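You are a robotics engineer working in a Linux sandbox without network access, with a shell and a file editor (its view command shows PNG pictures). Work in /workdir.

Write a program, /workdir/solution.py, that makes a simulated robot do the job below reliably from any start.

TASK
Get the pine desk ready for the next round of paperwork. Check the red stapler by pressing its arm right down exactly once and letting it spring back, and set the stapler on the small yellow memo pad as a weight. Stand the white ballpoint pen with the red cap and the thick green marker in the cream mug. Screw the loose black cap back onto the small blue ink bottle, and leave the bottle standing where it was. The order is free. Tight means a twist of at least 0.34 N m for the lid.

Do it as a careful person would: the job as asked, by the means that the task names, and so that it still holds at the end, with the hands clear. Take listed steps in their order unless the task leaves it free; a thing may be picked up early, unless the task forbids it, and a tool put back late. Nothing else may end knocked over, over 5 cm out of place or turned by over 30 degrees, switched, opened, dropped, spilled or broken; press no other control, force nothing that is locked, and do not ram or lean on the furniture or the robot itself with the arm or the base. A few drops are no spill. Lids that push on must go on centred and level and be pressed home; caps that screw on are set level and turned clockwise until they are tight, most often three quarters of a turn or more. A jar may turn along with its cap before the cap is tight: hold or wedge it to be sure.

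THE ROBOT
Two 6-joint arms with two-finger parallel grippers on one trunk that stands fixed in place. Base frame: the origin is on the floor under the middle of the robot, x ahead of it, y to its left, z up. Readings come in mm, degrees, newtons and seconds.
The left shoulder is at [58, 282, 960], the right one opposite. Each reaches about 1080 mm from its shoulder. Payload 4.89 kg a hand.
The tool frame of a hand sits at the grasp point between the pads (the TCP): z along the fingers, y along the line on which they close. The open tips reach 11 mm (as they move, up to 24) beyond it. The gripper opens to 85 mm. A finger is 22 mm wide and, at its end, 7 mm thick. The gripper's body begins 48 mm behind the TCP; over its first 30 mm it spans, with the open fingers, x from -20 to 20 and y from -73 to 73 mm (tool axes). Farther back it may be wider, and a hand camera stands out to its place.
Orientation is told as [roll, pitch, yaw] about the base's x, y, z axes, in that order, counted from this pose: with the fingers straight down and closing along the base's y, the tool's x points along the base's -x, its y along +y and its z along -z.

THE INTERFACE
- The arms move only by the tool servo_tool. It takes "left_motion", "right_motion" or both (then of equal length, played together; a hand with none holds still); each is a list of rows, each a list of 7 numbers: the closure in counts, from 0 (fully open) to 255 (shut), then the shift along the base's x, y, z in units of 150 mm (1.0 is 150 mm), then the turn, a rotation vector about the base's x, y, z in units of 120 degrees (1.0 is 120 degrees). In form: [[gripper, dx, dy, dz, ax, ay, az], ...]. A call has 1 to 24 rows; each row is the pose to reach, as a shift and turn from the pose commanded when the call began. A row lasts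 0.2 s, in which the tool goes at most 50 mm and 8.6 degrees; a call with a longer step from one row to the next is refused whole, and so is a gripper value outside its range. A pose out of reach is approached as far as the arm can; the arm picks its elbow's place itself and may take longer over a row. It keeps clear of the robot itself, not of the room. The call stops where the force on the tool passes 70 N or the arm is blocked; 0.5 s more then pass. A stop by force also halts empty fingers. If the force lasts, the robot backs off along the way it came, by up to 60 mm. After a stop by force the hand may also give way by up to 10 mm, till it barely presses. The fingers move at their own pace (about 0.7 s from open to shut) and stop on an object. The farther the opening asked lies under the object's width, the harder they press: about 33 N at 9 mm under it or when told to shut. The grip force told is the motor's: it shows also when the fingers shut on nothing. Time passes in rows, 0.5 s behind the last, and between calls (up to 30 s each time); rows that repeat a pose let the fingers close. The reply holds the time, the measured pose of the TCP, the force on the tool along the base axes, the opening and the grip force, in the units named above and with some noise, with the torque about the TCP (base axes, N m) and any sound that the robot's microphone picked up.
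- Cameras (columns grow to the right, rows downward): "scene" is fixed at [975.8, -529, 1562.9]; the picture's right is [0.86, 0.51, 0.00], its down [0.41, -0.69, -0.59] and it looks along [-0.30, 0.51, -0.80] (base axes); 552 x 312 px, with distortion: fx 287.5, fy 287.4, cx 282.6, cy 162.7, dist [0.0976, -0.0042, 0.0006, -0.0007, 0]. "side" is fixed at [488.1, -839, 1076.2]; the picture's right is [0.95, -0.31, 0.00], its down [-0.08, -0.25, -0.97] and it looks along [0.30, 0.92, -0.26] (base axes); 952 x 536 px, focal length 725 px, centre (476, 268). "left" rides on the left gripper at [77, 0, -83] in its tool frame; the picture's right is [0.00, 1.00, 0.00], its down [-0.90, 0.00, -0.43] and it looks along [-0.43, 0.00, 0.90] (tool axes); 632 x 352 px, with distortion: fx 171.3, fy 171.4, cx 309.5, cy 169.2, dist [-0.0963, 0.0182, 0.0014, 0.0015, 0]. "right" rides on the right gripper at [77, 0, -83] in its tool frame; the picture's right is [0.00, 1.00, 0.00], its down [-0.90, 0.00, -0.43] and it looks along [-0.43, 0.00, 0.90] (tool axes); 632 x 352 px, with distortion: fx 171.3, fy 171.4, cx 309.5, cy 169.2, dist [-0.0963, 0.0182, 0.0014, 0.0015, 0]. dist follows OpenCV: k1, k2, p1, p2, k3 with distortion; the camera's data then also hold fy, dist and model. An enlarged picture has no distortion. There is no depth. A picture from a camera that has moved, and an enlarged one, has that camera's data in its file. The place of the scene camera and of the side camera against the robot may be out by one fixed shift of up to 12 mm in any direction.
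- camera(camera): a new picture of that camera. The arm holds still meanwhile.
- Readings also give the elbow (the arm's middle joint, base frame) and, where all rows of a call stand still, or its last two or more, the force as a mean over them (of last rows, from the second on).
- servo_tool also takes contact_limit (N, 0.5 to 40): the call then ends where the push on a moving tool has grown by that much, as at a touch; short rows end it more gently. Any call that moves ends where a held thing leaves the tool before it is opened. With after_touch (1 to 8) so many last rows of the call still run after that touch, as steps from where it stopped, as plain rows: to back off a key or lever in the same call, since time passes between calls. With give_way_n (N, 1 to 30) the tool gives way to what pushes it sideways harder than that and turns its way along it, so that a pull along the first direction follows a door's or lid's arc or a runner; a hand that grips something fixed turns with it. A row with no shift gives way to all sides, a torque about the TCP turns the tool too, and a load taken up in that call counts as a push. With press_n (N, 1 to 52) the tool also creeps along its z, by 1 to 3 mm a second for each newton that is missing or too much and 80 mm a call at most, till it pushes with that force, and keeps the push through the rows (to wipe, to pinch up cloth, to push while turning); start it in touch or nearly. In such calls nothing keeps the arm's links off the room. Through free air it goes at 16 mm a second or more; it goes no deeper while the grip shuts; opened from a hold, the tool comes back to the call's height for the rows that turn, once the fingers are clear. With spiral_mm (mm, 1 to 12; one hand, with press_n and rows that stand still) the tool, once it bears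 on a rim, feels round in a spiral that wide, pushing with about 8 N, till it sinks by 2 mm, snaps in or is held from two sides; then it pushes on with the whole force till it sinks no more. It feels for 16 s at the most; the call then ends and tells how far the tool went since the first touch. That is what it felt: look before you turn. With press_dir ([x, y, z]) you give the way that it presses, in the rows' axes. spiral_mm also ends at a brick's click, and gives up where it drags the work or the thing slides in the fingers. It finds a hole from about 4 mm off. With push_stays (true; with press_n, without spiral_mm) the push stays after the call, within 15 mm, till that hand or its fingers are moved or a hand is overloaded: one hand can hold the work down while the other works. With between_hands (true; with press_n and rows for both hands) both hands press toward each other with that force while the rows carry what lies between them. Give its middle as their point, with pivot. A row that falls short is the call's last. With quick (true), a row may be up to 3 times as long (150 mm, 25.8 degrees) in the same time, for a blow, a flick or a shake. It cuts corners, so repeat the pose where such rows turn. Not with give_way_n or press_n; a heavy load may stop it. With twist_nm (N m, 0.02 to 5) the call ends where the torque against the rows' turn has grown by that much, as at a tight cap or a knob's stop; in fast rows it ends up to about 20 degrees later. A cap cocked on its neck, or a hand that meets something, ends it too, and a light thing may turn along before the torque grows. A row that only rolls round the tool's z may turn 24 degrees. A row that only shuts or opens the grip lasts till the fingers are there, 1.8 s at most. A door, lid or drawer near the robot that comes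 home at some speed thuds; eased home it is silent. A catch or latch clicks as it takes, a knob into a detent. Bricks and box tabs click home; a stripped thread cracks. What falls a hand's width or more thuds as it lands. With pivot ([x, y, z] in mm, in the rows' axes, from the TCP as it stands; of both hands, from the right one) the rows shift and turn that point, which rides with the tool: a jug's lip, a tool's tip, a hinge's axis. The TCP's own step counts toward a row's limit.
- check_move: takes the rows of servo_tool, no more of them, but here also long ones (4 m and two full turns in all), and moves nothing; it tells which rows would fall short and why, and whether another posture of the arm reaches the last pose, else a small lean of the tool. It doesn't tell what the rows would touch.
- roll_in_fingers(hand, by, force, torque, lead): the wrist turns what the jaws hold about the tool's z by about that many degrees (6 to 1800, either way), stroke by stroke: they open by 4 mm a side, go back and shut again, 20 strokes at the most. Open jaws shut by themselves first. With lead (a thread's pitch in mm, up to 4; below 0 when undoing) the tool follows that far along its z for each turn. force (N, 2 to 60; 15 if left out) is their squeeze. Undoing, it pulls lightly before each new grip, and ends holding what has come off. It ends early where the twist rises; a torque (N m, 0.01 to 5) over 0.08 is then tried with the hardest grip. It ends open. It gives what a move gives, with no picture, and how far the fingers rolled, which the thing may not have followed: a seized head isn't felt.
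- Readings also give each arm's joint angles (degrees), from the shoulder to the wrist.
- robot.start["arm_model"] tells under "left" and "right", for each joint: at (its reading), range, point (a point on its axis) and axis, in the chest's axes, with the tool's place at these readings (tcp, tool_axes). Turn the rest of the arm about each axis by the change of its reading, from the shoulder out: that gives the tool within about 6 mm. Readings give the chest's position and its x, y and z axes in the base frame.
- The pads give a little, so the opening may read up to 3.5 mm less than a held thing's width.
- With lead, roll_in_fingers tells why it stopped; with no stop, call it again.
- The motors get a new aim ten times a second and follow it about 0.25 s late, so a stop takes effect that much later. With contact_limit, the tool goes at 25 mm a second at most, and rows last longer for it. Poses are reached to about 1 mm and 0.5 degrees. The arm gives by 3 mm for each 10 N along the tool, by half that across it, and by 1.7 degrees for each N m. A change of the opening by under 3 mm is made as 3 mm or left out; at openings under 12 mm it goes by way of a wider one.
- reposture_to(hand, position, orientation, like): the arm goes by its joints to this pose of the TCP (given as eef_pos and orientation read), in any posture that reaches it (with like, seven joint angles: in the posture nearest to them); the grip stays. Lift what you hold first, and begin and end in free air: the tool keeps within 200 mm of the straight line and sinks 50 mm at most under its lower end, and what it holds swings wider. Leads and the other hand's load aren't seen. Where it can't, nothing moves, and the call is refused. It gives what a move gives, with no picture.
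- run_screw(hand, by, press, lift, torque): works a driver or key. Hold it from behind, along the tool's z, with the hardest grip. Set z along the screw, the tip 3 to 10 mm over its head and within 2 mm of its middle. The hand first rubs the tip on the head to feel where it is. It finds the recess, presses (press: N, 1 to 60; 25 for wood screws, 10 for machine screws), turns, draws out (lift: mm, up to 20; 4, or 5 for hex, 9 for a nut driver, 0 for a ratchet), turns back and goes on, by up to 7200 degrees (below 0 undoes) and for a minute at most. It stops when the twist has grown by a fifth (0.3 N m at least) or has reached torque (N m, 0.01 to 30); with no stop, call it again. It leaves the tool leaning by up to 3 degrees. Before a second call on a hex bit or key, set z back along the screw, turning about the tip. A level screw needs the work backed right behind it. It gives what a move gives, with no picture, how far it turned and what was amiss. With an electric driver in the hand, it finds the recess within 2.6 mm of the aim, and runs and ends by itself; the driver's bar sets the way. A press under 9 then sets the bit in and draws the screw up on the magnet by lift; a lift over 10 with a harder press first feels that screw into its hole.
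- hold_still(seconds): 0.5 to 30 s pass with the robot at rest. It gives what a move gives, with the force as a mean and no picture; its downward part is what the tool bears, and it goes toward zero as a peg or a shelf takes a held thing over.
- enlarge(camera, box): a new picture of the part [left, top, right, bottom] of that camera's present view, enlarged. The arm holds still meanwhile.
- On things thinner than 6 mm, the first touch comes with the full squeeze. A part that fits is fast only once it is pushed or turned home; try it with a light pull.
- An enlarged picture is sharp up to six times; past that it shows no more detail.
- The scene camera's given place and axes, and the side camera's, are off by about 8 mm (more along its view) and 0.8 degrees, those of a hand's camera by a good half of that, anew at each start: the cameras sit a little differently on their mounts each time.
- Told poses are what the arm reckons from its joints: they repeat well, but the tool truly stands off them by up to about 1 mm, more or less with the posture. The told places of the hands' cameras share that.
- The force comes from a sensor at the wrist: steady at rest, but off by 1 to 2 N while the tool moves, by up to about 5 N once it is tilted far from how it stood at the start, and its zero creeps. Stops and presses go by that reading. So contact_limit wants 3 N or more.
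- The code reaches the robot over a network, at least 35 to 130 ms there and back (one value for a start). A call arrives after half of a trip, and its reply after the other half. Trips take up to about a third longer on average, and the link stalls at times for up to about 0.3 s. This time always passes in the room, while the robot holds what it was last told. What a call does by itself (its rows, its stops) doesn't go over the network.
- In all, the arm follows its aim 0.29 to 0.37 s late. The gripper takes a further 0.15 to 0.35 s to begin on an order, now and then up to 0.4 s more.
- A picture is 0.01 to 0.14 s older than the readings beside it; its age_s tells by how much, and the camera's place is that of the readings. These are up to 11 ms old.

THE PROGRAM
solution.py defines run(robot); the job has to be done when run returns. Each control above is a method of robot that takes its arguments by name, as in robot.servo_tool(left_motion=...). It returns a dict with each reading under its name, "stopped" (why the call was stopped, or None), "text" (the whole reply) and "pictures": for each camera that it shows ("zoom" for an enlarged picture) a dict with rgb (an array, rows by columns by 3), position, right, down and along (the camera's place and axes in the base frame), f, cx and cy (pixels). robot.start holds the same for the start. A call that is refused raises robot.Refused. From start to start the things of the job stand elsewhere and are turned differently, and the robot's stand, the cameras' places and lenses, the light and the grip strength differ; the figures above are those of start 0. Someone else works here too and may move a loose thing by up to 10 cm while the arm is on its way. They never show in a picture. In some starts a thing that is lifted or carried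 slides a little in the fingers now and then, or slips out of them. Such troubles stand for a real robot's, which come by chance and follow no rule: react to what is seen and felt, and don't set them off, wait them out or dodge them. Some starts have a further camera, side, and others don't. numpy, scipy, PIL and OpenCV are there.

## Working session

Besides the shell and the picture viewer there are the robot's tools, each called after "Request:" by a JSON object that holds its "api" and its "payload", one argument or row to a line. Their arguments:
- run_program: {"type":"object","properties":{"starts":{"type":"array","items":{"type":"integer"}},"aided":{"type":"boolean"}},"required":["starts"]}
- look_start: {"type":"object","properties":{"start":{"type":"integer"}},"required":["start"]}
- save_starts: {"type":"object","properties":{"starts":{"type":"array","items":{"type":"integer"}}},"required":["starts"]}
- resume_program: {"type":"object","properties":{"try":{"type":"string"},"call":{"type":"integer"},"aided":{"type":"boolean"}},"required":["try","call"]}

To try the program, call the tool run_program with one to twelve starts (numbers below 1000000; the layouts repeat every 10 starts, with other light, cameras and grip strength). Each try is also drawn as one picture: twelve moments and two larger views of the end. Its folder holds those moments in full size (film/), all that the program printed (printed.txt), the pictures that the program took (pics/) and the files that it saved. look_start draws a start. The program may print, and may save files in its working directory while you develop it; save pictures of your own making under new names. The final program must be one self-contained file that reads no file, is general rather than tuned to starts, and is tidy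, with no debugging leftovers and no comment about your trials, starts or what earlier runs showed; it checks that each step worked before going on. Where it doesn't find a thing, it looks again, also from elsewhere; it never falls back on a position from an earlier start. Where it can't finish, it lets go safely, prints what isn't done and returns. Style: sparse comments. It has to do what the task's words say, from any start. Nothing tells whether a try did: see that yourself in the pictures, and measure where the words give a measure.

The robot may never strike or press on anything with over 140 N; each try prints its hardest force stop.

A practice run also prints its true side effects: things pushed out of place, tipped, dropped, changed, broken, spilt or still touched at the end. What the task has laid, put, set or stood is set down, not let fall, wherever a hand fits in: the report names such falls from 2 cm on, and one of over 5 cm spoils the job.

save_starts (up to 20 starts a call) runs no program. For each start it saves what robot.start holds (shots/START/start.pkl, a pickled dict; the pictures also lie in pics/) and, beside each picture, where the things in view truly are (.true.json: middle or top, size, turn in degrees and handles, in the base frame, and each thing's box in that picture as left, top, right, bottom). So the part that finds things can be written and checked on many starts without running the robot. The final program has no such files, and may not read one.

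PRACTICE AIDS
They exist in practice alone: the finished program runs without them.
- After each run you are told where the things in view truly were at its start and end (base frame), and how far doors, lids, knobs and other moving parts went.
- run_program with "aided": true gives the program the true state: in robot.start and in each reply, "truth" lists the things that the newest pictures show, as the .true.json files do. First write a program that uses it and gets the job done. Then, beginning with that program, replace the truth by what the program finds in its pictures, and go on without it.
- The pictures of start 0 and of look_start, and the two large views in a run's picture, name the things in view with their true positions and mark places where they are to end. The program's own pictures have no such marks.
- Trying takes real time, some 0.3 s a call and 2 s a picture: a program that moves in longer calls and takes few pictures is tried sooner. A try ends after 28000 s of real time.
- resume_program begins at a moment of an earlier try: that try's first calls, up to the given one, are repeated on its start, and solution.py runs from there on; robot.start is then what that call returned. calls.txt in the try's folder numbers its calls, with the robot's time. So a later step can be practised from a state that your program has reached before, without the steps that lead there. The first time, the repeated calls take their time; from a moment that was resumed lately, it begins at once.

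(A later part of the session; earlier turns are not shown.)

```bash
cd /workdir && sed -n 1,620p final.py
```

```text
"""Tidy the desk: cap the ink bottle, check and place the stapler, stand two pens in the mug.

Lengths are in mm and angles in degrees, in the base frame unless named otherwise.
"""
import copy
import functools
import itertools
from collections import namedtuple

import cv2
import numpy as np
from scipy import ndimage
from scipy.optimize import least_squares
from scipy.spatial import ConvexHull, cKDTree
from scipy.spatial.distance import cdist
from scipy.spatial.transform import Rotation

UP = np.array([0.0, 0.0, 1.0])
DOWN = np.diag([-1.0, 1.0, -1.0])
CAMERA = np.array([77.0, 0.0, -83.0])
CAMERA_AXES = np.array([[0.0, -0.903, -0.43], [1.0, 0.0, 0.0], [0.0, -0.43, 0.903]])
MAX_STRETCH = 803.0
MAX_ROLL = 165.0

Pose = namedtuple("Pose", "p R")


class Failed(Exception):
    """A step did not work out; it may be tried again after a new look."""


def unit(v):
    return np.asarray(v, float) / max(np.linalg.norm(v), 1e-9)


def wrap(angle):
    return (angle + 180.0) % 360.0 - 180.0


def heading(yaw):
    return np.array([np.cos(np.radians(yaw)), np.sin(np.radians(yaw)), 0.0])


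def bearing(v):
    return np.degrees(np.arctan2(v[1], v[0]))


def apart(a, b):
    return float(np.hypot(a[0] - b[0], a[1] - b[1]))


def turn(axis, angle):
    return cv2.Rodrigues(unit(axis) * np.radians(angle))[0]


def rotvec(R):
    return Rotation.from_matrix(R).as_rotvec(degrees=True)


def attitude(yaw, tilt=0.0):
    """Fingers down and tilted toward the heading yaw; the camera trails behind them."""
    return turn(UP, yaw) @ turn([0, 1, 0], -tilt) @ DOWN


def raised(pose, dz):
    return Pose(pose.p + UP * dz, pose.R)


def backed(pose, distance):
    return Pose(pose.p - distance * pose.R[:, 2], pose.R)


def swung(pose, centre, angle):
    Q = turn(UP, angle)
    return Pose(centre + Q @ (pose.p - centre), Q @ pose.R)


def compose(frame, local):
    return Pose(frame.p + frame.R @ local.p, frame.R @ local.R)


def inverse(pose):
    return Pose(-pose.p @ pose.R, pose.R.T)


def tip_reach(opening):
    return float(np.interp(opening, [0, 15, 30, 42, 60, 85], [23.7, 23.7, 23.2, 22.0, 18.4, 10.6]))


class Arm:
    """One arm: its kinematics, the pose last commanded and the latest readings."""

    def __init__(self, robot, side):
        self.robot, self.side = robot, side
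        self.sign = 1.0 if side == "left" else -1.0
        model = robot.start["arm_model"][side]
        points, axes = np.array(model["point"]), np.array(model["axis"])
        self.base = points[0] + robot.start["chest position"]
        self.offset = (points[5] - points[0]) @ axes[1]
        self.wrist_link = abs((points[6] - points[5]) @ axes[5])
        self.hand_length = abs((model["tcp"] - points[5]) @ axes[6])
        self.rest = Pose(np.array([520.0, 360.0 * self.sign, 1030.0]), attitude(0))
        self.read(robot.start)
        self.pose = self.measured
        self.opening = self.width
        self.load = None

    def read(self, reply):
        def get(name):
            return np.array(reply[f"{self.side}_{name}"], float)

        R = Rotation.from_euler("xyz", get("orientation"), degrees=True).as_matrix() @ DOWN
        self.measured = Pose(get("eef_pos"), R)
        self.force, self.moment, self.width = get("contact_force"), get("moment"), float(get("width"))

    def rests(self):
        return np.allclose(self.pose.p, self.rest.p)

    def wrist(self, pose):
        """The wrist's centre, the normal of the arm's plane and the axis of the last but one joint."""
        centre = pose.p - self.hand_length * pose.R[:, 2]
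        skew = np.degrees(np.arcsin(np.clip(self.offset / apart(centre, self.base), -1, 1)))
        normal = heading(bearing(centre - self.base) - skew + 90.0)
        return centre, normal, unit(np.cross(pose.R[:, 2], normal))

    def roll(self, pose):
        axis = self.wrist(pose)[2]
        return bearing([-axis @ pose.R[:, 0], -axis @ pose.R[:, 1]])

    def reaches(self, *poses):
        for pose in poses:
            centre, normal, axis = self.wrist(pose)
            stretch = np.linalg.norm(centre - self.wrist_link * axis - self.offset * normal - self.base)
            if not 300 < stretch < MAX_STRETCH or abs(self.roll(pose)) > MAX_ROLL or abs(normal @ pose.R[:, 2]) > 0.9:
                return False
        return True

    def drawn_in(self, pose):
        """The pose, pulled toward the shoulder as far as it takes to reach it."""
        inward = heading(bearing(self.base - pose.p))
        nearer = (Pose(pose.p + inward * pull, pose.R) for pull in range(0, 200, 10))
        return next(filter(self.reaches, nearer), pose)

    def spheres(self, pose, opening):
        """Spheres (x, y, z, radius) that fill the hand, its wrist and what it carries."""
        tip, pad = tip_reach(opening), opening / 2
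        finger = np.array([(6, pad + 4, tip - 5, 5), (-6, pad + 4, tip - 5, 5), (0, pad + 7, tip - 22, 11),
                           (0, pad + 16, tip - 48, 15), (0, 48, -62, 21), (0, 20, -70, 22)])
        body = [(0, 0, -125, 42), (0, 0, -190, 45), (-40, 0, -102, 26), (83, 0, -100, 22)]
        hand = np.vstack([finger, finger * [1, -1, 1, 1], body, *([self.load.spheres] if self.load else [])])
        hand[:, :3] = hand[:, :3] @ pose.R.T + pose.p
        centre, normal, axis = self.wrist(pose)
        links = np.cumsum([centre, -self.wrist_link * axis, -self.offset * normal], axis=0)
        return np.vstack([hand, np.c_[links, [58] * 3]])

    def path(self, start, end, step=45.0, swing=8.0):
        """Poses along a straight line, rolling the way round that the last joint allows."""
        z0, z1 = start.R[:, 2], end.R[:, 2]
        axis = np.cross(z0, z1)
        lean = bearing([z0 @ z1, np.linalg.norm(axis)])
        x = (turn(axis, lean) @ start.R).T @ end.R[:, 0]
        by_joint = self.roll(end) - self.roll(start)
        spin = by_joint + wrap(-bearing(x) - by_joint)
        count = int(np.ceil(max(np.linalg.norm(end.p - start.p) / step, np.hypot(lean, spin) / swing, 1)))
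        return [Pose(start.p + (end.p - start.p) * t, turn(axis, lean * t) @ turn(-z0, spin * t) @ start.R)
                for t in np.arange(1, count + 1) / count]

    def follow(self, poses, **limits):
        """Play the poses; returns why the motion was stopped, or None."""
        counts = float(np.clip(round(255 - 3 * self.opening), 0, 255))
        for first in range(0, len(poses), 24):
            part, start = poses[first:first + 24], self.pose
            rows = [[counts, *((q.p - start.p) / 150).tolist(), *(rotvec(q.R @ start.R.T) / 120).tolist()] for q in part]
            reply = self.robot.servo_tool(**{f"{self.side}_motion": rows}, **limits)
            self.read(reply)
            if reply["stopped"] or "out of reach" in reply["text"]:
                self.pose = self.measured
                return reply["stopped"] or "out of reach"
            self.pose = part[-1]
        return None

    def move(self, *goals, step=45.0, swing=8.0):
        legs = zip((self.pose, *goals), goals)
        stopped = self.follow([q for a, b in legs for q in self.path(a, b, step, swing)] + [goals[-1]])
        if stopped:
            raise Failed(f"the {self.side} arm was stopped: {stopped}")

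    def feel(self, goal, force=4.0, step=4.0):
        """Go slowly toward the goal; returns whether something was touched on the way."""
        stopped = self.follow(self.path(self.pose, goal, step), contact_limit=force)
        if stopped and "as much as was asked" not in stopped:
            raise Failed(f"the {self.side} arm was stopped: {stopped}")
        return bool(stopped)

    def jaws(self, opening):
        self.opening = opening
        self.follow([self.pose])

    def twist(self, centre, seconds=0.5):
        """The clockwise torque (N m) on the hand about the upright through the centre."""
        self.read(self.robot.hold_still(seconds=seconds))
        return -self.moment[2] - np.cross(self.measured.p - centre, self.force)[2] / 1000


PINE = np.array([160.0, 102.0, 58.0])
AREA = ((480.0, -880.0), (1160.0, 880.0))


def blur(image, sigma):
    return cv2.GaussianBlur(image.astype(np.float32), (0, 0), sigma)


def disc(radius):
    return cv2.getStructuringElement(cv2.MORPH_ELLIPSE, (2 * int(radius) + 1,) * 2)


def grid(cell, z):
    """Points of a level plane over the space ahead of the robot."""
    x, y = np.meshgrid(*(np.arange(low, high, cell) for low, high in zip(*AREA)), indexing="ij")
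    return np.dstack([x, y, np.full_like(x, z)])


def sample(plane, cell, points, order=1):
    index = np.moveaxis((points[..., :2] - AREA[0]) / cell, -1, 0)
    return ndimage.map_coordinates(plane, index, order=order, mode="nearest")


class View:
    """An enlarged picture from a hand's camera, sorted into colours."""

    def __init__(self, picture, mount, gain):
        self.raw = np.asarray(picture["rgb"])
        self.f = picture["f"]
        self.centre = np.array([picture["cx"], picture["cy"]]) - 0.5
        self.told = Pose(np.array(picture["position"]), np.column_stack([picture[k] for k in ("right", "down", "along")]))
        self.correct(mount)
        self.balance(gain)

    def correct(self, mount):
        self.eye = self.told.p + self.told.R @ mount[:3]
        self.R = self.told.R @ turn(mount[3:6], np.linalg.norm(mount[3:6]))

    def balance(self, gain):
        self.rgb = blur(self.raw * gain, 0.7)
        hue, sat, val = cv2.split(cv2.cvtColor(self.rgb, cv2.COLOR_RGB2HSV))
        hue = (hue + 60) % 360 - 60
        warmth = self.rgb[..., 0] - self.rgb[..., 2]
        pine = (hue > 9) & (hue < 38) & (sat > 0.43) & (warmth > 30)
        glare = (hue > -5) & (hue < 27) & (sat > 0.14) & (sat <= 0.43) & (val > 125)
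        yellow = (hue > 39) & (hue < 65) & (sat > 0.48) & (val > 70)
        self.masks = {
            "pine": pine,
            "other": ~(pine | glare),
            "desk": pine | glare | yellow,
            "red": (hue > -25) & (hue < 8) & (sat > 0.43) & (warmth > 18),
            "yellow": yellow,
            "green": (hue > 72) & (hue < 175) & (sat > 0.22) & (sat * val > 12),
            "blue": (hue > 208) & (hue < 265) & (sat > 0.3) & (warmth < -12),
            "dark": (self.rgb[..., :2].max(2) < 105) & (warmth < 38) & (val < 150),
            "cream": (sat < 0.42) & (((hue > 30) & (hue < 100)) | (sat < 0.12)),
            "pen": ~pine & ((hue < 25) | (hue > 190) | (sat < 0.11)) & (~glare | (sat < 0.18)),
            "white": (sat < 0.27) & (val > 110) & (~glare | (sat < 0.18)),
        }

    def project(self, points):
        local = (points - self.eye) @ self.R
        return self.centre + self.f * local[..., :2] / np.maximum(local[..., 2:], 1.0)

    def shows(self, points):
        pixels = self.project(points)
        return ((pixels >= 0) & (pixels <= np.array(self.raw.shape[1::-1]) - 1)).all(-1)

    def locate(self, pixels, z):
        rays = (np.asarray(pixels, float) - self.centre) / self.f @ self.R[:, :2].T + self.R[:, 2]
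        return self.eye + rays * (z - self.eye[2]) / np.minimum(rays[..., 2:], -1e-3)

    def flatten(self, image, plane):
        return cv2.remap(image.astype(np.float32), self.project(plane).astype(np.float32), None, cv2.INTER_LINEAR)

    def grain(self, cell, z):
        """The wood's grain as seen from straight above, and where it is seen well."""
        plane = grid(cell, z)
        soft = max(0.3 * cell * self.f / (self.eye[2] - z), 0.3)
        pine = np.uint8(self.flatten(blur(self.masks["pine"], soft), plane) > 0.99)
        pine = cv2.erode(pine, disc(4 / cell))
        warmth = np.log(np.maximum(self.rgb @ np.float32([0.5, 0.5, -1]), 5))
        warmth = pine * self.flatten(blur(warmth, soft), plane)
        fine, broad = (blur(warmth, s) / (blur(pine, s) + 1e-6) for s in (1.0, 4.0))
        near = np.linalg.norm(plane - self.eye, axis=2) < 1.7 * (self.eye[2] - z)
        return np.tanh(8.0 * (fine - broad), dtype=float), near & (cv2.erode(pine, disc(2)) > 0)


def rough_height(views):
    """The height at which the views agree best on the desk's grain."""
    def agreement(z):
        planes = np.array([np.prod(view.grain(6.0, z), axis=0) for view in views])
        return (planes.sum(0) ** 2).sum() / ((planes ** 2).sum() + 1e-6)

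    lowest = min(view.eye[2] for view in views)
    return max(np.arange(lowest - 420, lowest - 130, 8.0), key=agreement)


def calibrate(views, z, felt):
    """Find how the camera sits on its mount by matching the grain across the views.

    Also returns the desk's height, which stays as given where it was felt.
    """
    guess = first = np.r_[np.zeros(6), z]
    prior = np.array([0.01] * 3 + [0.1] * 3 + [10.0 if felt else 0.0])
    for cell in (6.0, 3.0, 1.5, 1.0):
        planes, valid = map(np.array, zip(*(view.grain(cell, guess[6]) for view in views)))
        mean = (planes * valid).sum(0) / np.maximum(valid.sum(0), 1)
        worth = np.hypot(*np.gradient(mean)) * np.maximum(valid.sum(0) - 1, 0)
        chosen = worth > np.quantile(worth, 1 - min(12000 / worth.size, 0.2))
        points, valid, level = grid(cell, 0.0)[chosen], valid[:, chosen], guess[6]
        before = [copy.copy(view) for view in views]

        def misfit(trial):
            values = []
            for view, old, plane in zip(views, before, planes):
                view.correct(trial)
                values.append(sample(plane, cell, old.locate(view.project(points + UP * trial[6]), level)))
            values = np.array(values)
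            return np.r_[(values - (values * valid).sum(0) / valid.sum(0))[valid], cell * prior * (trial - first)]

        guess = least_squares(misfit, guess, loss="soft_l1", f_scale=0.08, ftol=1e-4, max_nfev=15,
                              x_scale=[1, 1, 1, 0.2, 0.2, 0.2, 1]).x
        for view in views:
            view.correct(guess)
    return guess[:6], guess[6]


class Camera:
    """The camera on one hand."""

    def __init__(self, robot, side):
        self.robot, self.side = robot, side
        picture = robot.start["pictures"][side]
        self.f, self.centre = picture["f"], np.array([picture["cx"], picture["cy"]])
        self.size = np.shape(picture["rgb"])[1::-1]
        self.mount, self.gain = np.zeros(6), np.ones(3)

    @staticmethod
    def slopes(pose, points):
        local = ((points - pose.p) @ pose.R - CAMERA) @ CAMERA_AXES
        return local[:, :2] / np.maximum(local[:, 2:], 1.0)

    def shoot(self, low=(-1.04, -0.99), high=(1.04, 0.16)):
        """An enlarged picture between these slopes; by default all that the fingers leave free."""
        corners = np.clip(self.centre + self.f * np.array([low, high]), 0, self.size)
        reply = self.robot.enlarge(camera=self.side, box=np.int64(corners).ravel().tolist())
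        return View(reply["pictures"]["zoom"], self.mount, self.gain)

    def frame(self, pose, points):
        slopes = self.slopes(pose, points)
        return self.shoot(slopes.min(0) - 0.16, slopes.max(0) + 0.16)


PEN_LENGTH = 138.0
MUG_HEIGHT, MUG_FLOOR, MUG_BORE = 95.0, 7.0, 35.0
PAD_HEIGHT = 8.0
WIDTHS = {"stapler": 29.0, "bottle": 44.0, "cap": 30.0, "pen": 10.0, "marker": 15.0}

# parts: convex pieces with their colours (None: any). A thing is noticed by a patch of its colour that is at least
# core in radius and lies about its anchor; it is tried in so many turns and has to score at least least.
Shape = namedtuple("Shape", "parts colour core anchor turns least")
Thing = namedtuple("Thing", "name p R score")


def lathe(*profile):
    """Points of a round body about z, from pairs of height and radius."""
    return np.array([r * heading(a) + z * UP for z, r in profile for a in range(0, 360, 12)])


def rod(height, *profile):
    return lathe(*profile)[::2, [2, 0, 1]] + height * UP


def prism(half_width, *outline):
    return np.array([(x, y, z) for x, z in outline for y in (-half_width, half_width)], float)


def box(x0, x1, half_width, z0, z1):
    return prism(half_width, (x0, z0), (x1, z0), (x0, z1), (x1, z1))


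SHAPES = {
    "stapler": Shape([(None, box(-67.5, 67.5, 20, 0, 4)), ("red", box(-66, 66, 16.5, 4, 8)),
                      ("red", box(46, 62, 14, 8, 32)),
                      ("red", prism(12, (-60, 38), (-58, 51), (-38, 56), (58, 33), (58, 22)))],
                     "red", 0, (0, 0, 30), 12, 0.72),
    "pad": Shape([("yellow", box(-37.5, 37.5, 50, 7, 8)), (None, box(-37.5, 37.5, 50, 0, 8))],
                 "yellow", 0, (0, 0, 8), 12, 0.68),
    "pen": Shape([("red", rod(4.6, (-69, 2.5), (-63, 4.6), (-20, 4.6))),
                  ("white", rod(4.6, (-19, 4.2), (53, 4.2), (68, 1)))],
                 "red", 0, (-44, 0, 5), 36, 0.5),
    "marker": Shape([("green", rod(7, (-69, 3.5), (-62, 7.2), (-18, 7.2))),
                     ("green", rod(7, (-18, 6.4), (53, 6.4), (69, 1)))],
                    "green", 0, (-4, 0, 7), 24, 0.62),
    "mug": Shape([("other", lathe((0, 38), (95, 39))), ("cream", lathe((95, 39))),
                  ("other", prism(5.5, (39, 86), (62, 86), (77, 68), (77, 45), (60, 25), (39, 22)))],
                 "cream", 18, (0, 0, 75), 16, 0.78),
    "bottle": Shape([("dark", lathe((28, 22), (31, 22), (41, 14.5))), ("dark", lathe((41, 12), (53, 12))),
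                     ("other", lathe((0, 20.5), (2, 22), (31, 22))), (None, lathe((45, 15), (57, 15)))],
                    "blue", 0, (0, 0, 33), 1, 0.7),
    "cap": Shape([("dark", lathe((9, 15), (11, 14.5))), (None, lathe((0, 15), (10, 15)))],
                 "dark", 7, (0, 0, 8), 1, 0.78),
}


def points_of(thing):
    return np.vstack([points for _, points in SHAPES[thing.name].parts]) @ thing.R.T + thing.p


def fill(size, pixels):
    hull = cv2.convexHull(np.int32(np.round(pixels * 16)))
    return cv2.fillConvexPoly(np.zeros(size, np.uint8), hull, 1, shift=4)


def covered(view, things, margin):
    """The pixels that the things cover, and so many more all round."""
    mask = np.zeros(view.raw.shape[:2], np.uint8)
    for points in map(points_of, things):
        if view.shows(points).any():
            mask |= fill(mask.shape, view.project(points))
    return cv2.dilate(mask, disc(margin)) > 0


def behind(view, *things):
    """The view with what the things cover, or its frame cuts off, left out of all matches."""
    view = copy.copy(view)
    view.masks = {**view.masks, "free": ~covered(view, things, 1)}
    return view


def match(view, thing):
    """How well the picture's colours fill the thing's outline and stop there, and how much desk lies round it."""
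    parts = [(colour, view.project(points @ thing.R.T + thing.p)) for colour, points in SHAPES[thing.name].parts]
    rim = int(np.clip(8.0 * view.f / np.linalg.norm(thing.p - view.eye), 4, 24))
    pixels = np.vstack([corners for _, corners in parts])
    low, high = np.int64(pixels.min(0)) - rim - 1, np.int64(pixels.max(0)) + rim + 2
    if max(high - low) > 900:
        return 0.0, 0.0
    size, shift = tuple((high - low).tolist()), np.float32([[1, 0, -low[0]], [0, 1, -low[1]]])

    def seen(colour):
        return cv2.warpAffine(view.masks[colour].view(np.uint8), shift, size, flags=cv2.INTER_NEAREST)

    drawn = {}
    for colour, corners in parts:
        drawn[colour] = drawn.get(colour, 0) | fill(size[::-1], corners - low)
    whole = np.bitwise_or.reduce(list(drawn.values()))
    ring = cv2.dilate(whole, np.ones((2 * rim + 1,) * 2, np.uint8)) - whole
    drawn.pop(None, None)
    free = seen("free") if "free" in view.masks else 1
    score, count = 1.0, cv2.countNonZero
    for colour, inside in drawn.items():
        mask = seen(colour) & free
        score *= count(mask & inside) / (max(count(inside & free), count(inside) / 8) + count(mask & ring) + 1e-6)
    return score ** (1 / len(drawn)), count(ring & seen("desk")) / count(ring)


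def climb(value, start, moves, steps):
    """Pattern search along the moves for the highest value; returns it and where it lies."""
    at, best = np.array(start, float), value(start)
    for step in steps:
        for _ in range(6):
            was = best
            for change in np.r_[moves, -moves] * step:
                trial = value(at + change)
                if trial > best:
                    at, best = at + change, trial
            if best == was:
                break
    return best, at


def detect(view, name, z, hint=None):
    """The places where the view shows the thing standing at height z, best first. At the hint, less proof will do."""
    shape = SHAPES[name]
    anchor = np.array(shape.anchor, float)

    def placed(q, score=0.0):
        return Thing(name, np.array([q[0], q[1], z]), turn(UP, q[2]), score)

    def value(q):
        return match(view, placed(q))[0]

    def refined(q, steps):
        moves = turn(UP, q[2]).T * [1, 1, 1.2]
        return climb(value, q, moves if shape.turns > 1 else moves[:2], steps)

    mask = cv2.morphologyEx(view.masks[shape.colour].view(np.uint8), cv2.MORPH_CLOSE, disc(1))
    mask = cv2.morphologyEx(mask, cv2.MORPH_OPEN, disc(shape.core * view.f / (view.eye[2] - z)))
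    _, _, stats, centres = cv2.connectedComponentsWithStats(mask)
    yaws, first = np.arange(0, 360, 360 / shape.turns), bearing(hint.R[:, 0]) if hint else 0.0
    seeds = [[*hint.p[:2], first]] if hint else []
    for area, spot in zip(stats[1:, cv2.CC_STAT_AREA], view.locate(centres[1:], z + anchor[2])):
        if 60 < area * (np.linalg.norm(spot - view.eye) / view.f) ** 2 < 60000 and apart(spot, view.eye) < 500:
            seeds.append(max(([*(spot - turn(UP, yaw) @ anchor)[:2], yaw] for yaw in first + yaws), key=value))
    found = []
    for seed in sorted(seeds, key=value)[-3:]:
        score, q = refined(seed, (6, 3))
        if score < shape.least - 0.2:
            continue
        others = sorted((q + UP * yaw for yaw in yaws[1:]), key=value)[-1:]
        score, q = max((refined(start, (4, 2, 1, 0.5, 0.25)) for start in [q, *others]), key=lambda fit: fit[0])
        if hint and apart(q, hint.p) < 8:
            proven = score > shape.least - 0.12
        else:
            proven = score > shape.least and match(view, placed(q))[1] > 0.35
        if proven and view.shows(points_of(placed(q))).mean() > 0.8:
            found.append(placed(q, score))
    return sorted(found, key=lambda thing: -thing.score)


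def detect_across(views, name, z, hint):
    """The place of the thing on which most views agree, or None."""
    found = [thing for view in views for thing in detect(view, name, z, hint)]

    def support(thing):
        showing = sum(view.shows(points_of(thing)).all() for view in views)
        excess = [other.score - SHAPES[name].least for other in found if apart(other.p, thing.p) < 8]
        return sum(excess) / (max(showing, len(excess)) + 1) + 0.01 * thing.score

    return max(found, key=support, default=None)


def stays(view, thing):
    """Whether a view from very near, in which the fingers may hide a part, shows the thing where it was."""
    if thing.name == "mug":
        wall = fill(view.raw.shape[:2], view.project(thing.p + lathe((0, 37), (80, 37))))
        return view.masks["pine"][wall > 0].sum() < 0.14 * wall.sum()
    score, p = climb(lambda p: match(view, thing._replace(p=p))[0], thing.p, thing.R.T[:2], (8, 4, 2))
    return score > 0.42 and apart(p, thing.p) < 11


def standing(view, name, mug):
    """The pen or marker as it leans in the mug, found from above as a stripe from the floor over the rim; or None."""
    top, foot, reach = np.array(list(itertools.product(range(0, 360, 4), range(100, 261, 10), (31, 24, 16, 8)))).T
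    low = mug.p + MUG_FLOOR * UP + reach[:, None] * np.array([heading(yaw) for yaw in top + foot])
    axes = mug.p + MUG_HEIGHT * UP + (MUG_BORE - WIDTHS[name] / 2) * np.array([heading(yaw) for yaw in top]) - low
    axes /= np.linalg.norm(axes, axis=1, keepdims=True)
    sides = np.cross(view.eye - low, axes)
    sides /= np.linalg.norm(sides, axis=1, keepdims=True)
    line = low + np.linspace(20, PEN_LENGTH - 12, 16)[:, None, None] * axes

    def colour(offset):
        return view.flatten(np.log(view.rgb + 8), line + offset * sides)

    inner, outer = WIDTHS[name] / 5, WIDTHS[name] / 2 + 2.5
    contrast = np.minimum(*(np.linalg.norm(colour(way * inner) - colour(way * outer), axis=2) for way in (1, -1)))
    fitting = view.masks["green"] if name == "marker" else view.masks["pen"]
    scores = (np.minimum(contrast / 0.15, 1) * view.flatten(fitting, line)).mean(0)
    lengths = np.linalg.norm(view.project(line[-1]) - view.project(line[0]), axis=1)
    best = np.argmax((scores - 0.5) * lengths)
    if scores[best] < 0.75:
        return None
    side = unit(np.cross(UP, axes[best]))
    R = np.column_stack([axes[best], side, np.cross(axes[best], side)])
    return Thing(name, low[best] + R @ [PEN_LENGTH / 2, 0, -WIDTHS[name] / 2], R, scores[best])


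CELL = 7.0
MARGIN = 16.0


@functools.cache
def solid(name):
    """A search tree of points that fill the thing, in its own frame."""
    filled = []
    for _, points in SHAPES[name].parts:
        axes = [np.linspace(low, high, int((high - low) / CELL) + 2) for low, high in zip(points.min(0), points.max(0))]
        cells = np.array(list(itertools.product(*axes)))
        faces = ConvexHull(points, qhull_options="QJ").equations
        filled.append(cells[(cells @ faces[:, :3].T + faces[:, 3]).max(1) < 1.0])
    return cKDTree(np.vstack(filled))


def height_of(name):
    return solid(name).maxes[2]


def squeeze(gaps):
    """The cost of coming close, from the gaps of each sphere at each pose."""
    return float((np.maximum(MARGIN - gaps.min(-1), 0) ** 3).sum()) / 30


class Desk:
    """What is known of the desk: its height and outline, the things of the job and the clutter round them."""

    def __init__(self):
        self.z = None
        self.things = {}
        self.lost = set(SHAPES)
        self.inset = self.ends = self.clutter = None

    def note(self, thing):
        self.things[thing.name] = thing
        self.lost.discard(thing.name)

    def lose(self, name):
        self.things.pop(name, None)
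        self.lost.add(name)

    def ceiling(self):
        """The height up to which something unseen may stand anywhere."""
        return self.z + max(map(height_of, self.lost), default=0.0)

    def chart(self, views):
        """Find the top's outline, and carve away the space through which some view sees bare desk."""
        plane = grid(CELL, self.z)
        shown = sum(view.shows(plane) for view in views)
        pine = sum(view.flatten(view.masks["pine"], plane) for view in views)
        bare = cv2.morphologyEx(np.uint8(pine > 0.75 * np.maximum(shown, 1)), cv2.MORPH_OPEN, disc(4))
        patches = ndimage.label(bare)[0]
        large = np.bincount(patches.ravel())[patches] * bare > 200
        top = fill(bare.shape, np.argwhere(large)[:, ::-1])
        self.inset = CELL * (ndimage.distance_transform_edt(top) - ndimage.distance_transform_edt(1 - top))
        self.ends = np.quantile(plane[top > 0, 1], [0, 1])
```

```bash
cd /workdir && sed -n 621,950p final.py
```

```text
        ahead = np.cumsum(top, axis=0) == 0
        tallest = np.where(ahead, np.where(self.inset < -45, 50, 0), 110)
        strange = [~view.masks["desk"] & ~covered(view, self.things.values(), 5) for view in views]
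        filled = []
        for height in np.arange(2.0, tallest.max(), CELL):
            layer = plane + height * UP
            free = sum(view.flatten(view.masks["desk"], layer) > 0.9 for view in views)
            taken = sum(view.flatten(mask, layer) > 0.5 for view, mask in zip(views, strange))
            tallest[(free > 0) & (height < CELL)] = 0
            filled.append(layer[(free == 0) & (taken > 1) & (height < tallest)])
        self.clutter = cKDTree(np.vstack(filled))

    def crowding(self, spheres, *ignored):
        """The cost of how close the spheres (poses by spheres by x, y, z, radius) come to things and clutter.

        A wall may stand at either end of the desk, so reaching past an end costs too.
        """
        centres, radii = spheres[..., :3], spheres[..., 3]
        far = MARGIN + radii.max()
        cost = squeeze(self.clutter.query(centres, distance_upper_bound=far)[0] - radii)
        overhang = np.maximum(self.ends[0] - centres[..., 1], centres[..., 1] - self.ends[1]) + radii + MARGIN
        cost += 2 * max(overhang.max(), 0)
        for name, thing in self.things.items():
            if name not in ignored:
                cost += 3 * squeeze(solid(name).query((centres - thing.p) @ thing.R, distance_upper_bound=far)[0] - radii)
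        return cost

    def brink(self, points):
        """The cost of holding something at these points, from where it might fall off the desk."""
        return np.maximum(45 - sample(self.inset, CELL, points), 0).sum() / 2

    def spots(self):
        """Places well inside the top's outline."""
        return grid(CELL, self.z)[::3, ::3][self.inset[::3, ::3] > 45]


SURVEY = ((810, 330, 1000, 10, 14), (790, 130, 1020, 0, 8), (810, -60, 1000, -10, 16),
          (830, 170, 975, 60, 15), (860, 330, 975, -65, 15))

# Should they slide in the fingers, the stapler still clears the pad, and the bottle comes to stand between them.
CARRY_HEIGHTS = {"stapler": 40, "bottle": 15, "cap": 25, "pen": 25, "marker": 25}

# grip: the tool's pose in the frame of the thing, which was taken up at origin
Load = namedtuple("Load", "origin grip spheres")


def pinch(name, point, yaw, tilt, clearance):
    """The grip, in the thing's frame, that points at the point and keeps the fingertips so far above its foot."""
    R, slant = attitude(yaw, tilt), np.radians(abs(tilt))
    back = tip_reach(WIDTHS[name]) + 11.0 * np.tan(slant) - (point[2] - clearance) / np.cos(slant)
    return Pose(point - back * R[:, 2], R)


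def grips(name):
    """The ways to take the thing, each with its cost."""
    if name == "stapler":
        return [(abs(tilt), pinch(name, 38 * UP, yaw, tilt, 18.0)) for yaw in (0, 180) for tilt in range(-24, 49, 8)]
    if name == "bottle":
        return [(tilt, pinch(name, 18 * UP, yaw, tilt, 5.0)) for yaw in range(0, 360, 30) for tilt in (0, 12, 24, 36)]
    if name == "cap":
        return [(9 * tilt, pinch(name, 6 * UP, yaw, tilt, 1.5)) for yaw in range(0, 360, 30) for tilt in (0, 12, 24)]
    return [(2 * abs(tilt + 15), pinch(name, 48 * heading(yaw) + WIDTHS[name] / 2 * UP, yaw, tilt, 0.8))
            for yaw in (0, 180) for tilt in (0, -15, -30)]


def spheres_of(name, frame):
    points = solid(name).data
    points = points[::len(points) // 150 + 1]
    return np.c_[points @ frame.R.T + frame.p, [4.0] * len(points)]


def carried(arm, pose):
    """The arm's load as it lies when the hand is at the pose."""
    return Thing(arm.load.origin.name, *compose(pose, inverse(arm.load.grip)), 1.0)


def cheapest(options, further_cost, what):
    """Of options (cost, *choice), the choice that costs least once its further cost is added."""
    least, best = np.inf, None
    for cost, *choice in sorted(options, key=lambda option: option[0]):
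        if cost >= least:
            break
        cost += further_cost(*choice)
        if cost < least:
            least, best = cost, choice
    if best is None:
        raise Failed(f"found no way to {what}")
    return best


class Hands:
    """Both arms at the desk: looking, moving about, taking up and setting down."""

    def __init__(self, robot):
        self.arms = self.left, self.right = Arm(robot, "left"), Arm(robot, "right")
        self.cameras = {arm: Camera(robot, arm.side) for arm in self.arms}
        self.desk = Desk()
        self.surveys = 0
        self.snags, self.doubts = [], []

    def other(self, arm):
        return self.left if arm is self.right else self.right

    def strain(self, arm, poses, opening, *ignored):
        """The cost of having the hand at these poses; infinite where it cannot reach them."""
        if not arm.reaches(*poses):
            return np.inf
        spheres = np.array([arm.spheres(pose, opening) for pose in poses])
        cost = self.desk.crowding(spheres, *ignored)
        other = self.other(arm)
        if other.load:
            mine, theirs = spheres.reshape(-1, 4), other.spheres(other.pose, other.width)
            theirs = theirs[theirs[:, 3] > 12]
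            gaps = cdist(mine[:, :3], theirs[:, :3]) - mine[:, 3:] - theirs[:, 3]
            cost += 3 * squeeze(gaps.reshape(len(poses), -1))
        return cost

    def snagged(self, pose):
        """The cost of going again for a pose that could not be reached before."""
        return 300 * sum(np.allclose(pose.p, p, atol=5) and np.allclose(pose.R, R, atol=0.3) for p, R in self.snags)

    def park(self, arm):
        if not arm.rests():
            arm.move(*([arm.rest] if self.desk.clutter is None else self.route(arm, arm.rest)))

    def route(self, arm, goal):
        """Waypoints to the goal that keep clear of everything; a load goes round rather than over."""
        start = arm.pose
        across = heading(bearing(goal.p - start.p) + 90)

        def waypoints(lift, detour):
            level = min(start.p[2], goal.p[2]) + lift
            up, over = (arm.drawn_in(raised(end, max(level - end.p[2], 0))) for end in (start, goal))
            between = [up, *arm.path(up, over)]
            middle = between[len(between) // 2]
            aside = [Pose(middle.p + detour * across, middle.R)] if detour else []
            return [up] * int(level > start.p[2]) + aside + [over] * int(level > goal.p[2]) + [goal]

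        def cost(lift, detour):
            ends = waypoints(lift, detour)
            poses = [pose for a, b in zip([start, *ends], ends) for pose in arm.path(a, b, 18.0, 12.0)]
            spheres = np.array([arm.spheres(pose, arm.width) for pose in poses])
            return (self.strain(arm, poses, arm.width) + squeeze(spheres[..., 2] - spheres[..., 3] - self.desk.ceiling())
                    + (self.desk.brink(np.array([pose.p for pose in poses])) if arm.load else 0))

        toll = 1.0 if arm.load else 0.2
        options = [(toll * (lift + 30 * (lift > 0)) + 0.3 * abs(detour), lift, detour)
                   for lift in (0, 15, 35, 60, 90, 130, 180) for detour in (0, -50, 50, -110, 110)]
        return waypoints(*cheapest(options, cost, f"move the {arm.side} hand"))

    def travel(self, arm, goal):
        if not self.other(arm).load:
            self.park(self.other(arm))
        arm.move(*self.route(arm, goal), step=25.0 if arm.load else 40.0)

    def tour(self, arm):
        """Pictures of the arm's half of the desk, from other places each time."""
        self.park(self.other(arm))
        if self.surveys:
            self.park(arm)
        arm.opening = 85.0
        outward = ((150, 210, 80) if arm is self.right else (0, -50, -100))[self.surveys % 3]
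        views = []
        for x, y, z, yaw, tilt in SURVEY:
            arm.move(arm.drawn_in(Pose(np.array([x, arm.sign * (y + outward), z]), attitude(arm.sign * yaw, tilt))))
            views.append(self.cameras[arm].shoot())
        return views

    def take_stock(self, views, names):
        def seek(name, views, z):
            if thing := detect_across(views, name, z, things.get(name)):
                self.desk.note(thing)
            else:
                self.desk.lose(name)
            return thing

        things = self.desk.things
        for name in sorted(set(names) - {"pad"}):
            seek(name, views, self.desk.z)
        if "pad" in names:
            stapler = things.get("stapler")
            pad = seek("pad", [behind(view, stapler) for view in views] if stapler else views, self.desk.z)
            if pad and stapler and apart(pad.p, stapler.p) < 45:
                seek("stapler", views, self.desk.z + PAD_HEIGHT)
        self.desk.chart(views)

    def get_bearings(self):
        """Look over the desk, feel its height and learn how each camera sits and sees."""
        tours = {arm: self.tour(arm) for arm in (self.right, self.left)}
        heights = []
        for arm, views in tours.items():
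            gain = self.cameras[arm].gain = PINE / np.median(np.vstack([v.rgb[v.masks["pine"]] for v in views]), axis=0)
            for view in views:
                view.balance(gain)
            heights.append(calibrate(views, rough_height(views), felt=False)[1])
        self.desk.z = np.mean(heights)
        self.desk.chart(sum(tours.values(), []))
        self.desk.z = self.touch_desk(self.left)
        for arm, views in tours.items():
            self.cameras[arm].mount = calibrate(views, self.desk.z, felt=True)[0]
        self.take_stock(sum(tours.values(), []), SHAPES)
        self.surveys = 1

    def touch_desk(self, arm):
        options = [(0.2 * apart(spot, (800, 150)), Pose(spot + tip_reach(0) * UP, attitude(0)))
                   for spot in self.desk.spots()]
        pose, = cheapest(options, lambda q: self.strain(arm, [q], 40.0), "touch the desk")
        arm.opening = 0.0
        self.travel(arm, raised(pose, 25))
        if not arm.feel(raised(pose, -20), 3.0, 3.0):
            raise Failed("did not feel the desk")
        z = arm.measured.p[2] - tip_reach(0)
        arm.move(raised(arm.pose, 40))
        return z

    def survey(self, names):
        self.take_stock(self.tour(self.right) + self.tour(self.left), names)
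        self.surveys += 1

    def view_of(self, arm, thing, pose):
        """A close picture of the thing, taken from as near the pose as leaves it clear of the fingers."""
        camera, points = self.cameras[arm], points_of(thing)

        def cost(stand):
            u, v = camera.slopes(stand, points).T
            if v.min() < -0.9 or v.max() > 0 or abs(u).max() > 1.2:
                return np.inf
            return self.strain(arm, [stand], arm.width)

        steps = range(-160, 161, 20)
        options = [(toll + np.linalg.norm(shift), Pose(pose.p + shift, R))
                   for toll, R in ((0, pose.R), (80, attitude(0, 15)))
                   for shift in itertools.product(steps, steps, (0, 30, 60, 100, 150))]
        self.travel(arm, *cheapest(options, cost, f"see the {thing.name}"))
        return camera.frame(arm.pose, points)

    def inspect(self, arm, thing, pose):
        """Find the thing anew from close by, also if it has been moved a little."""
        found = detect(self.view_of(arm, thing, pose), thing.name, thing.p[2], thing)
        found = found or detect(self.cameras[arm].shoot(), thing.name, thing.p[2], thing)
        found = [new for new in found if apart(new.p, thing.p) < 130]
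        if not found:
            self.desk.lose(thing.name)
            raise Failed(f"the {thing.name} is no longer where it was seen")
        self.desk.note(found[0])
        return found[0]

    def aim(self, thing, hover, plan):
        """Plan a pose at the thing and look from above it, until the look bears the plan out."""
        for _ in range(4):
            arm, pose = plan(thing)
            thing, old = self.inspect(arm, thing, raised(pose, hover)), thing
            if apart(thing.p, old.p) < 8:
                return plan(thing)
        raise Failed(f"the {thing.name} does not stay in one place")

    def glance(self, arm, thing):
        view = self.cameras[arm].frame(arm.pose, points_of(thing))
        return behind(view, carried(arm, arm.pose)) if arm.load else view

    def confirm(self, arm, thing):
        """A last look before the hand acts on the thing. A doubt that a better look has dispelled is not raised again."""
        if not stays(self.glance(arm, thing), thing) and all(apart(thing.p, place) > 5 for place in self.doubts):
            self.doubts.append(thing.p)
            raise Failed(f"the {thing.name} is no longer under the hand")

    def straddle(self, arm, pose, hover, opening):
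        """Lower the open fingers round a thing."""
        arm.opening = opening
        self.travel(arm, raised(pose, hover))
        if arm.feel(pose, step=5.0):
            if arm.pose.p[2] > pose.p[2] + 4:
                self.snags.append(pose)
                raise Failed(f"the {arm.side} hand met something on its way down")
            arm.move(raised(arm.pose, 1.5))

    def shut_on(self, arm, name):
        arm.jaws(0.0)
        if abs(arm.width - WIDTHS[name]) > 4.5:
            raise Failed(f"the fingers did not close on the {name}")

    def let_go(self, arm):
        arm.jaws(min(arm.width + 15, 85))
        arm.load = None

    def pick(self, thing, targets=()):
        """Take the thing up in a grip that also suits one of the targets (cost, pose); returns the arm."""
        name = thing.name
        hover, opening, lift = height_of(name) + 16, WIDTHS[name] + 22, CARRY_HEIGHTS[name]

        def plan(seen):
            def cost(arm, grip):
                pose = compose(seen, grip)
                onward = min((toll + self.strain(arm, [raised(compose(target, grip), lift)], opening, name)
                              for toll, target in targets), default=0)
                return (onward + self.snagged(pose) + 0.1 * abs(arm.roll(pose))
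                        + self.strain(arm, [pose, raised(pose, hover)], opening, name))

            options = [(toll + 0.3 * apart(seen.p, arm.base), arm, grip) for arm in self.arms for toll, grip in grips(name)]
            arm, grip = cheapest(options, cost, f"take the {name}")
            arm.opening = opening
            return arm, compose(seen, grip)

        arm, pose = self.aim(thing, hover, plan)
        self.straddle(arm, pose, hover, opening)
        self.confirm(arm, self.desk.things[name])
        self.shut_on(arm, name)
        thing = self.desk.things.pop(name)
        held = compose(inverse(arm.measured), thing)
        centred = Pose(held.p * [1, 0, 1], held.R)
        arm.load = Load(thing, inverse(centred), spheres_of(name, centred))
        arm.move(raised(arm.pose, lift), step=10.0)
        return arm

    def landing(self, arm, targets):
        """The hand's pose that brings its load to the best of the targets."""
        options = [(toll, compose(target, arm.load.grip)) for toll, target in targets]
        options = [(toll + 0.1 * abs(arm.roll(pose) - arm.roll(arm.pose)), pose) for toll, pose in options]
        return cheapest(options, lambda pose: self.strain(arm, [pose, raised(pose, 20)], arm.width + 20, "pad"),
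                        f"set the {arm.load.origin.name} down")[0]

    def set_down(self, arm, pose, support=None, hover=None):
        name = arm.load.origin.name
        self.travel(arm, arm.drawn_in(raised(pose, hover or CARRY_HEIGHTS[name])))
        if support:
            self.confirm(arm, support)
        if not arm.feel(raised(pose, -6), step=3.0):
            raise Failed(f"found nothing to set the {name} on")
        self.desk.note(carried(arm, pose))
```

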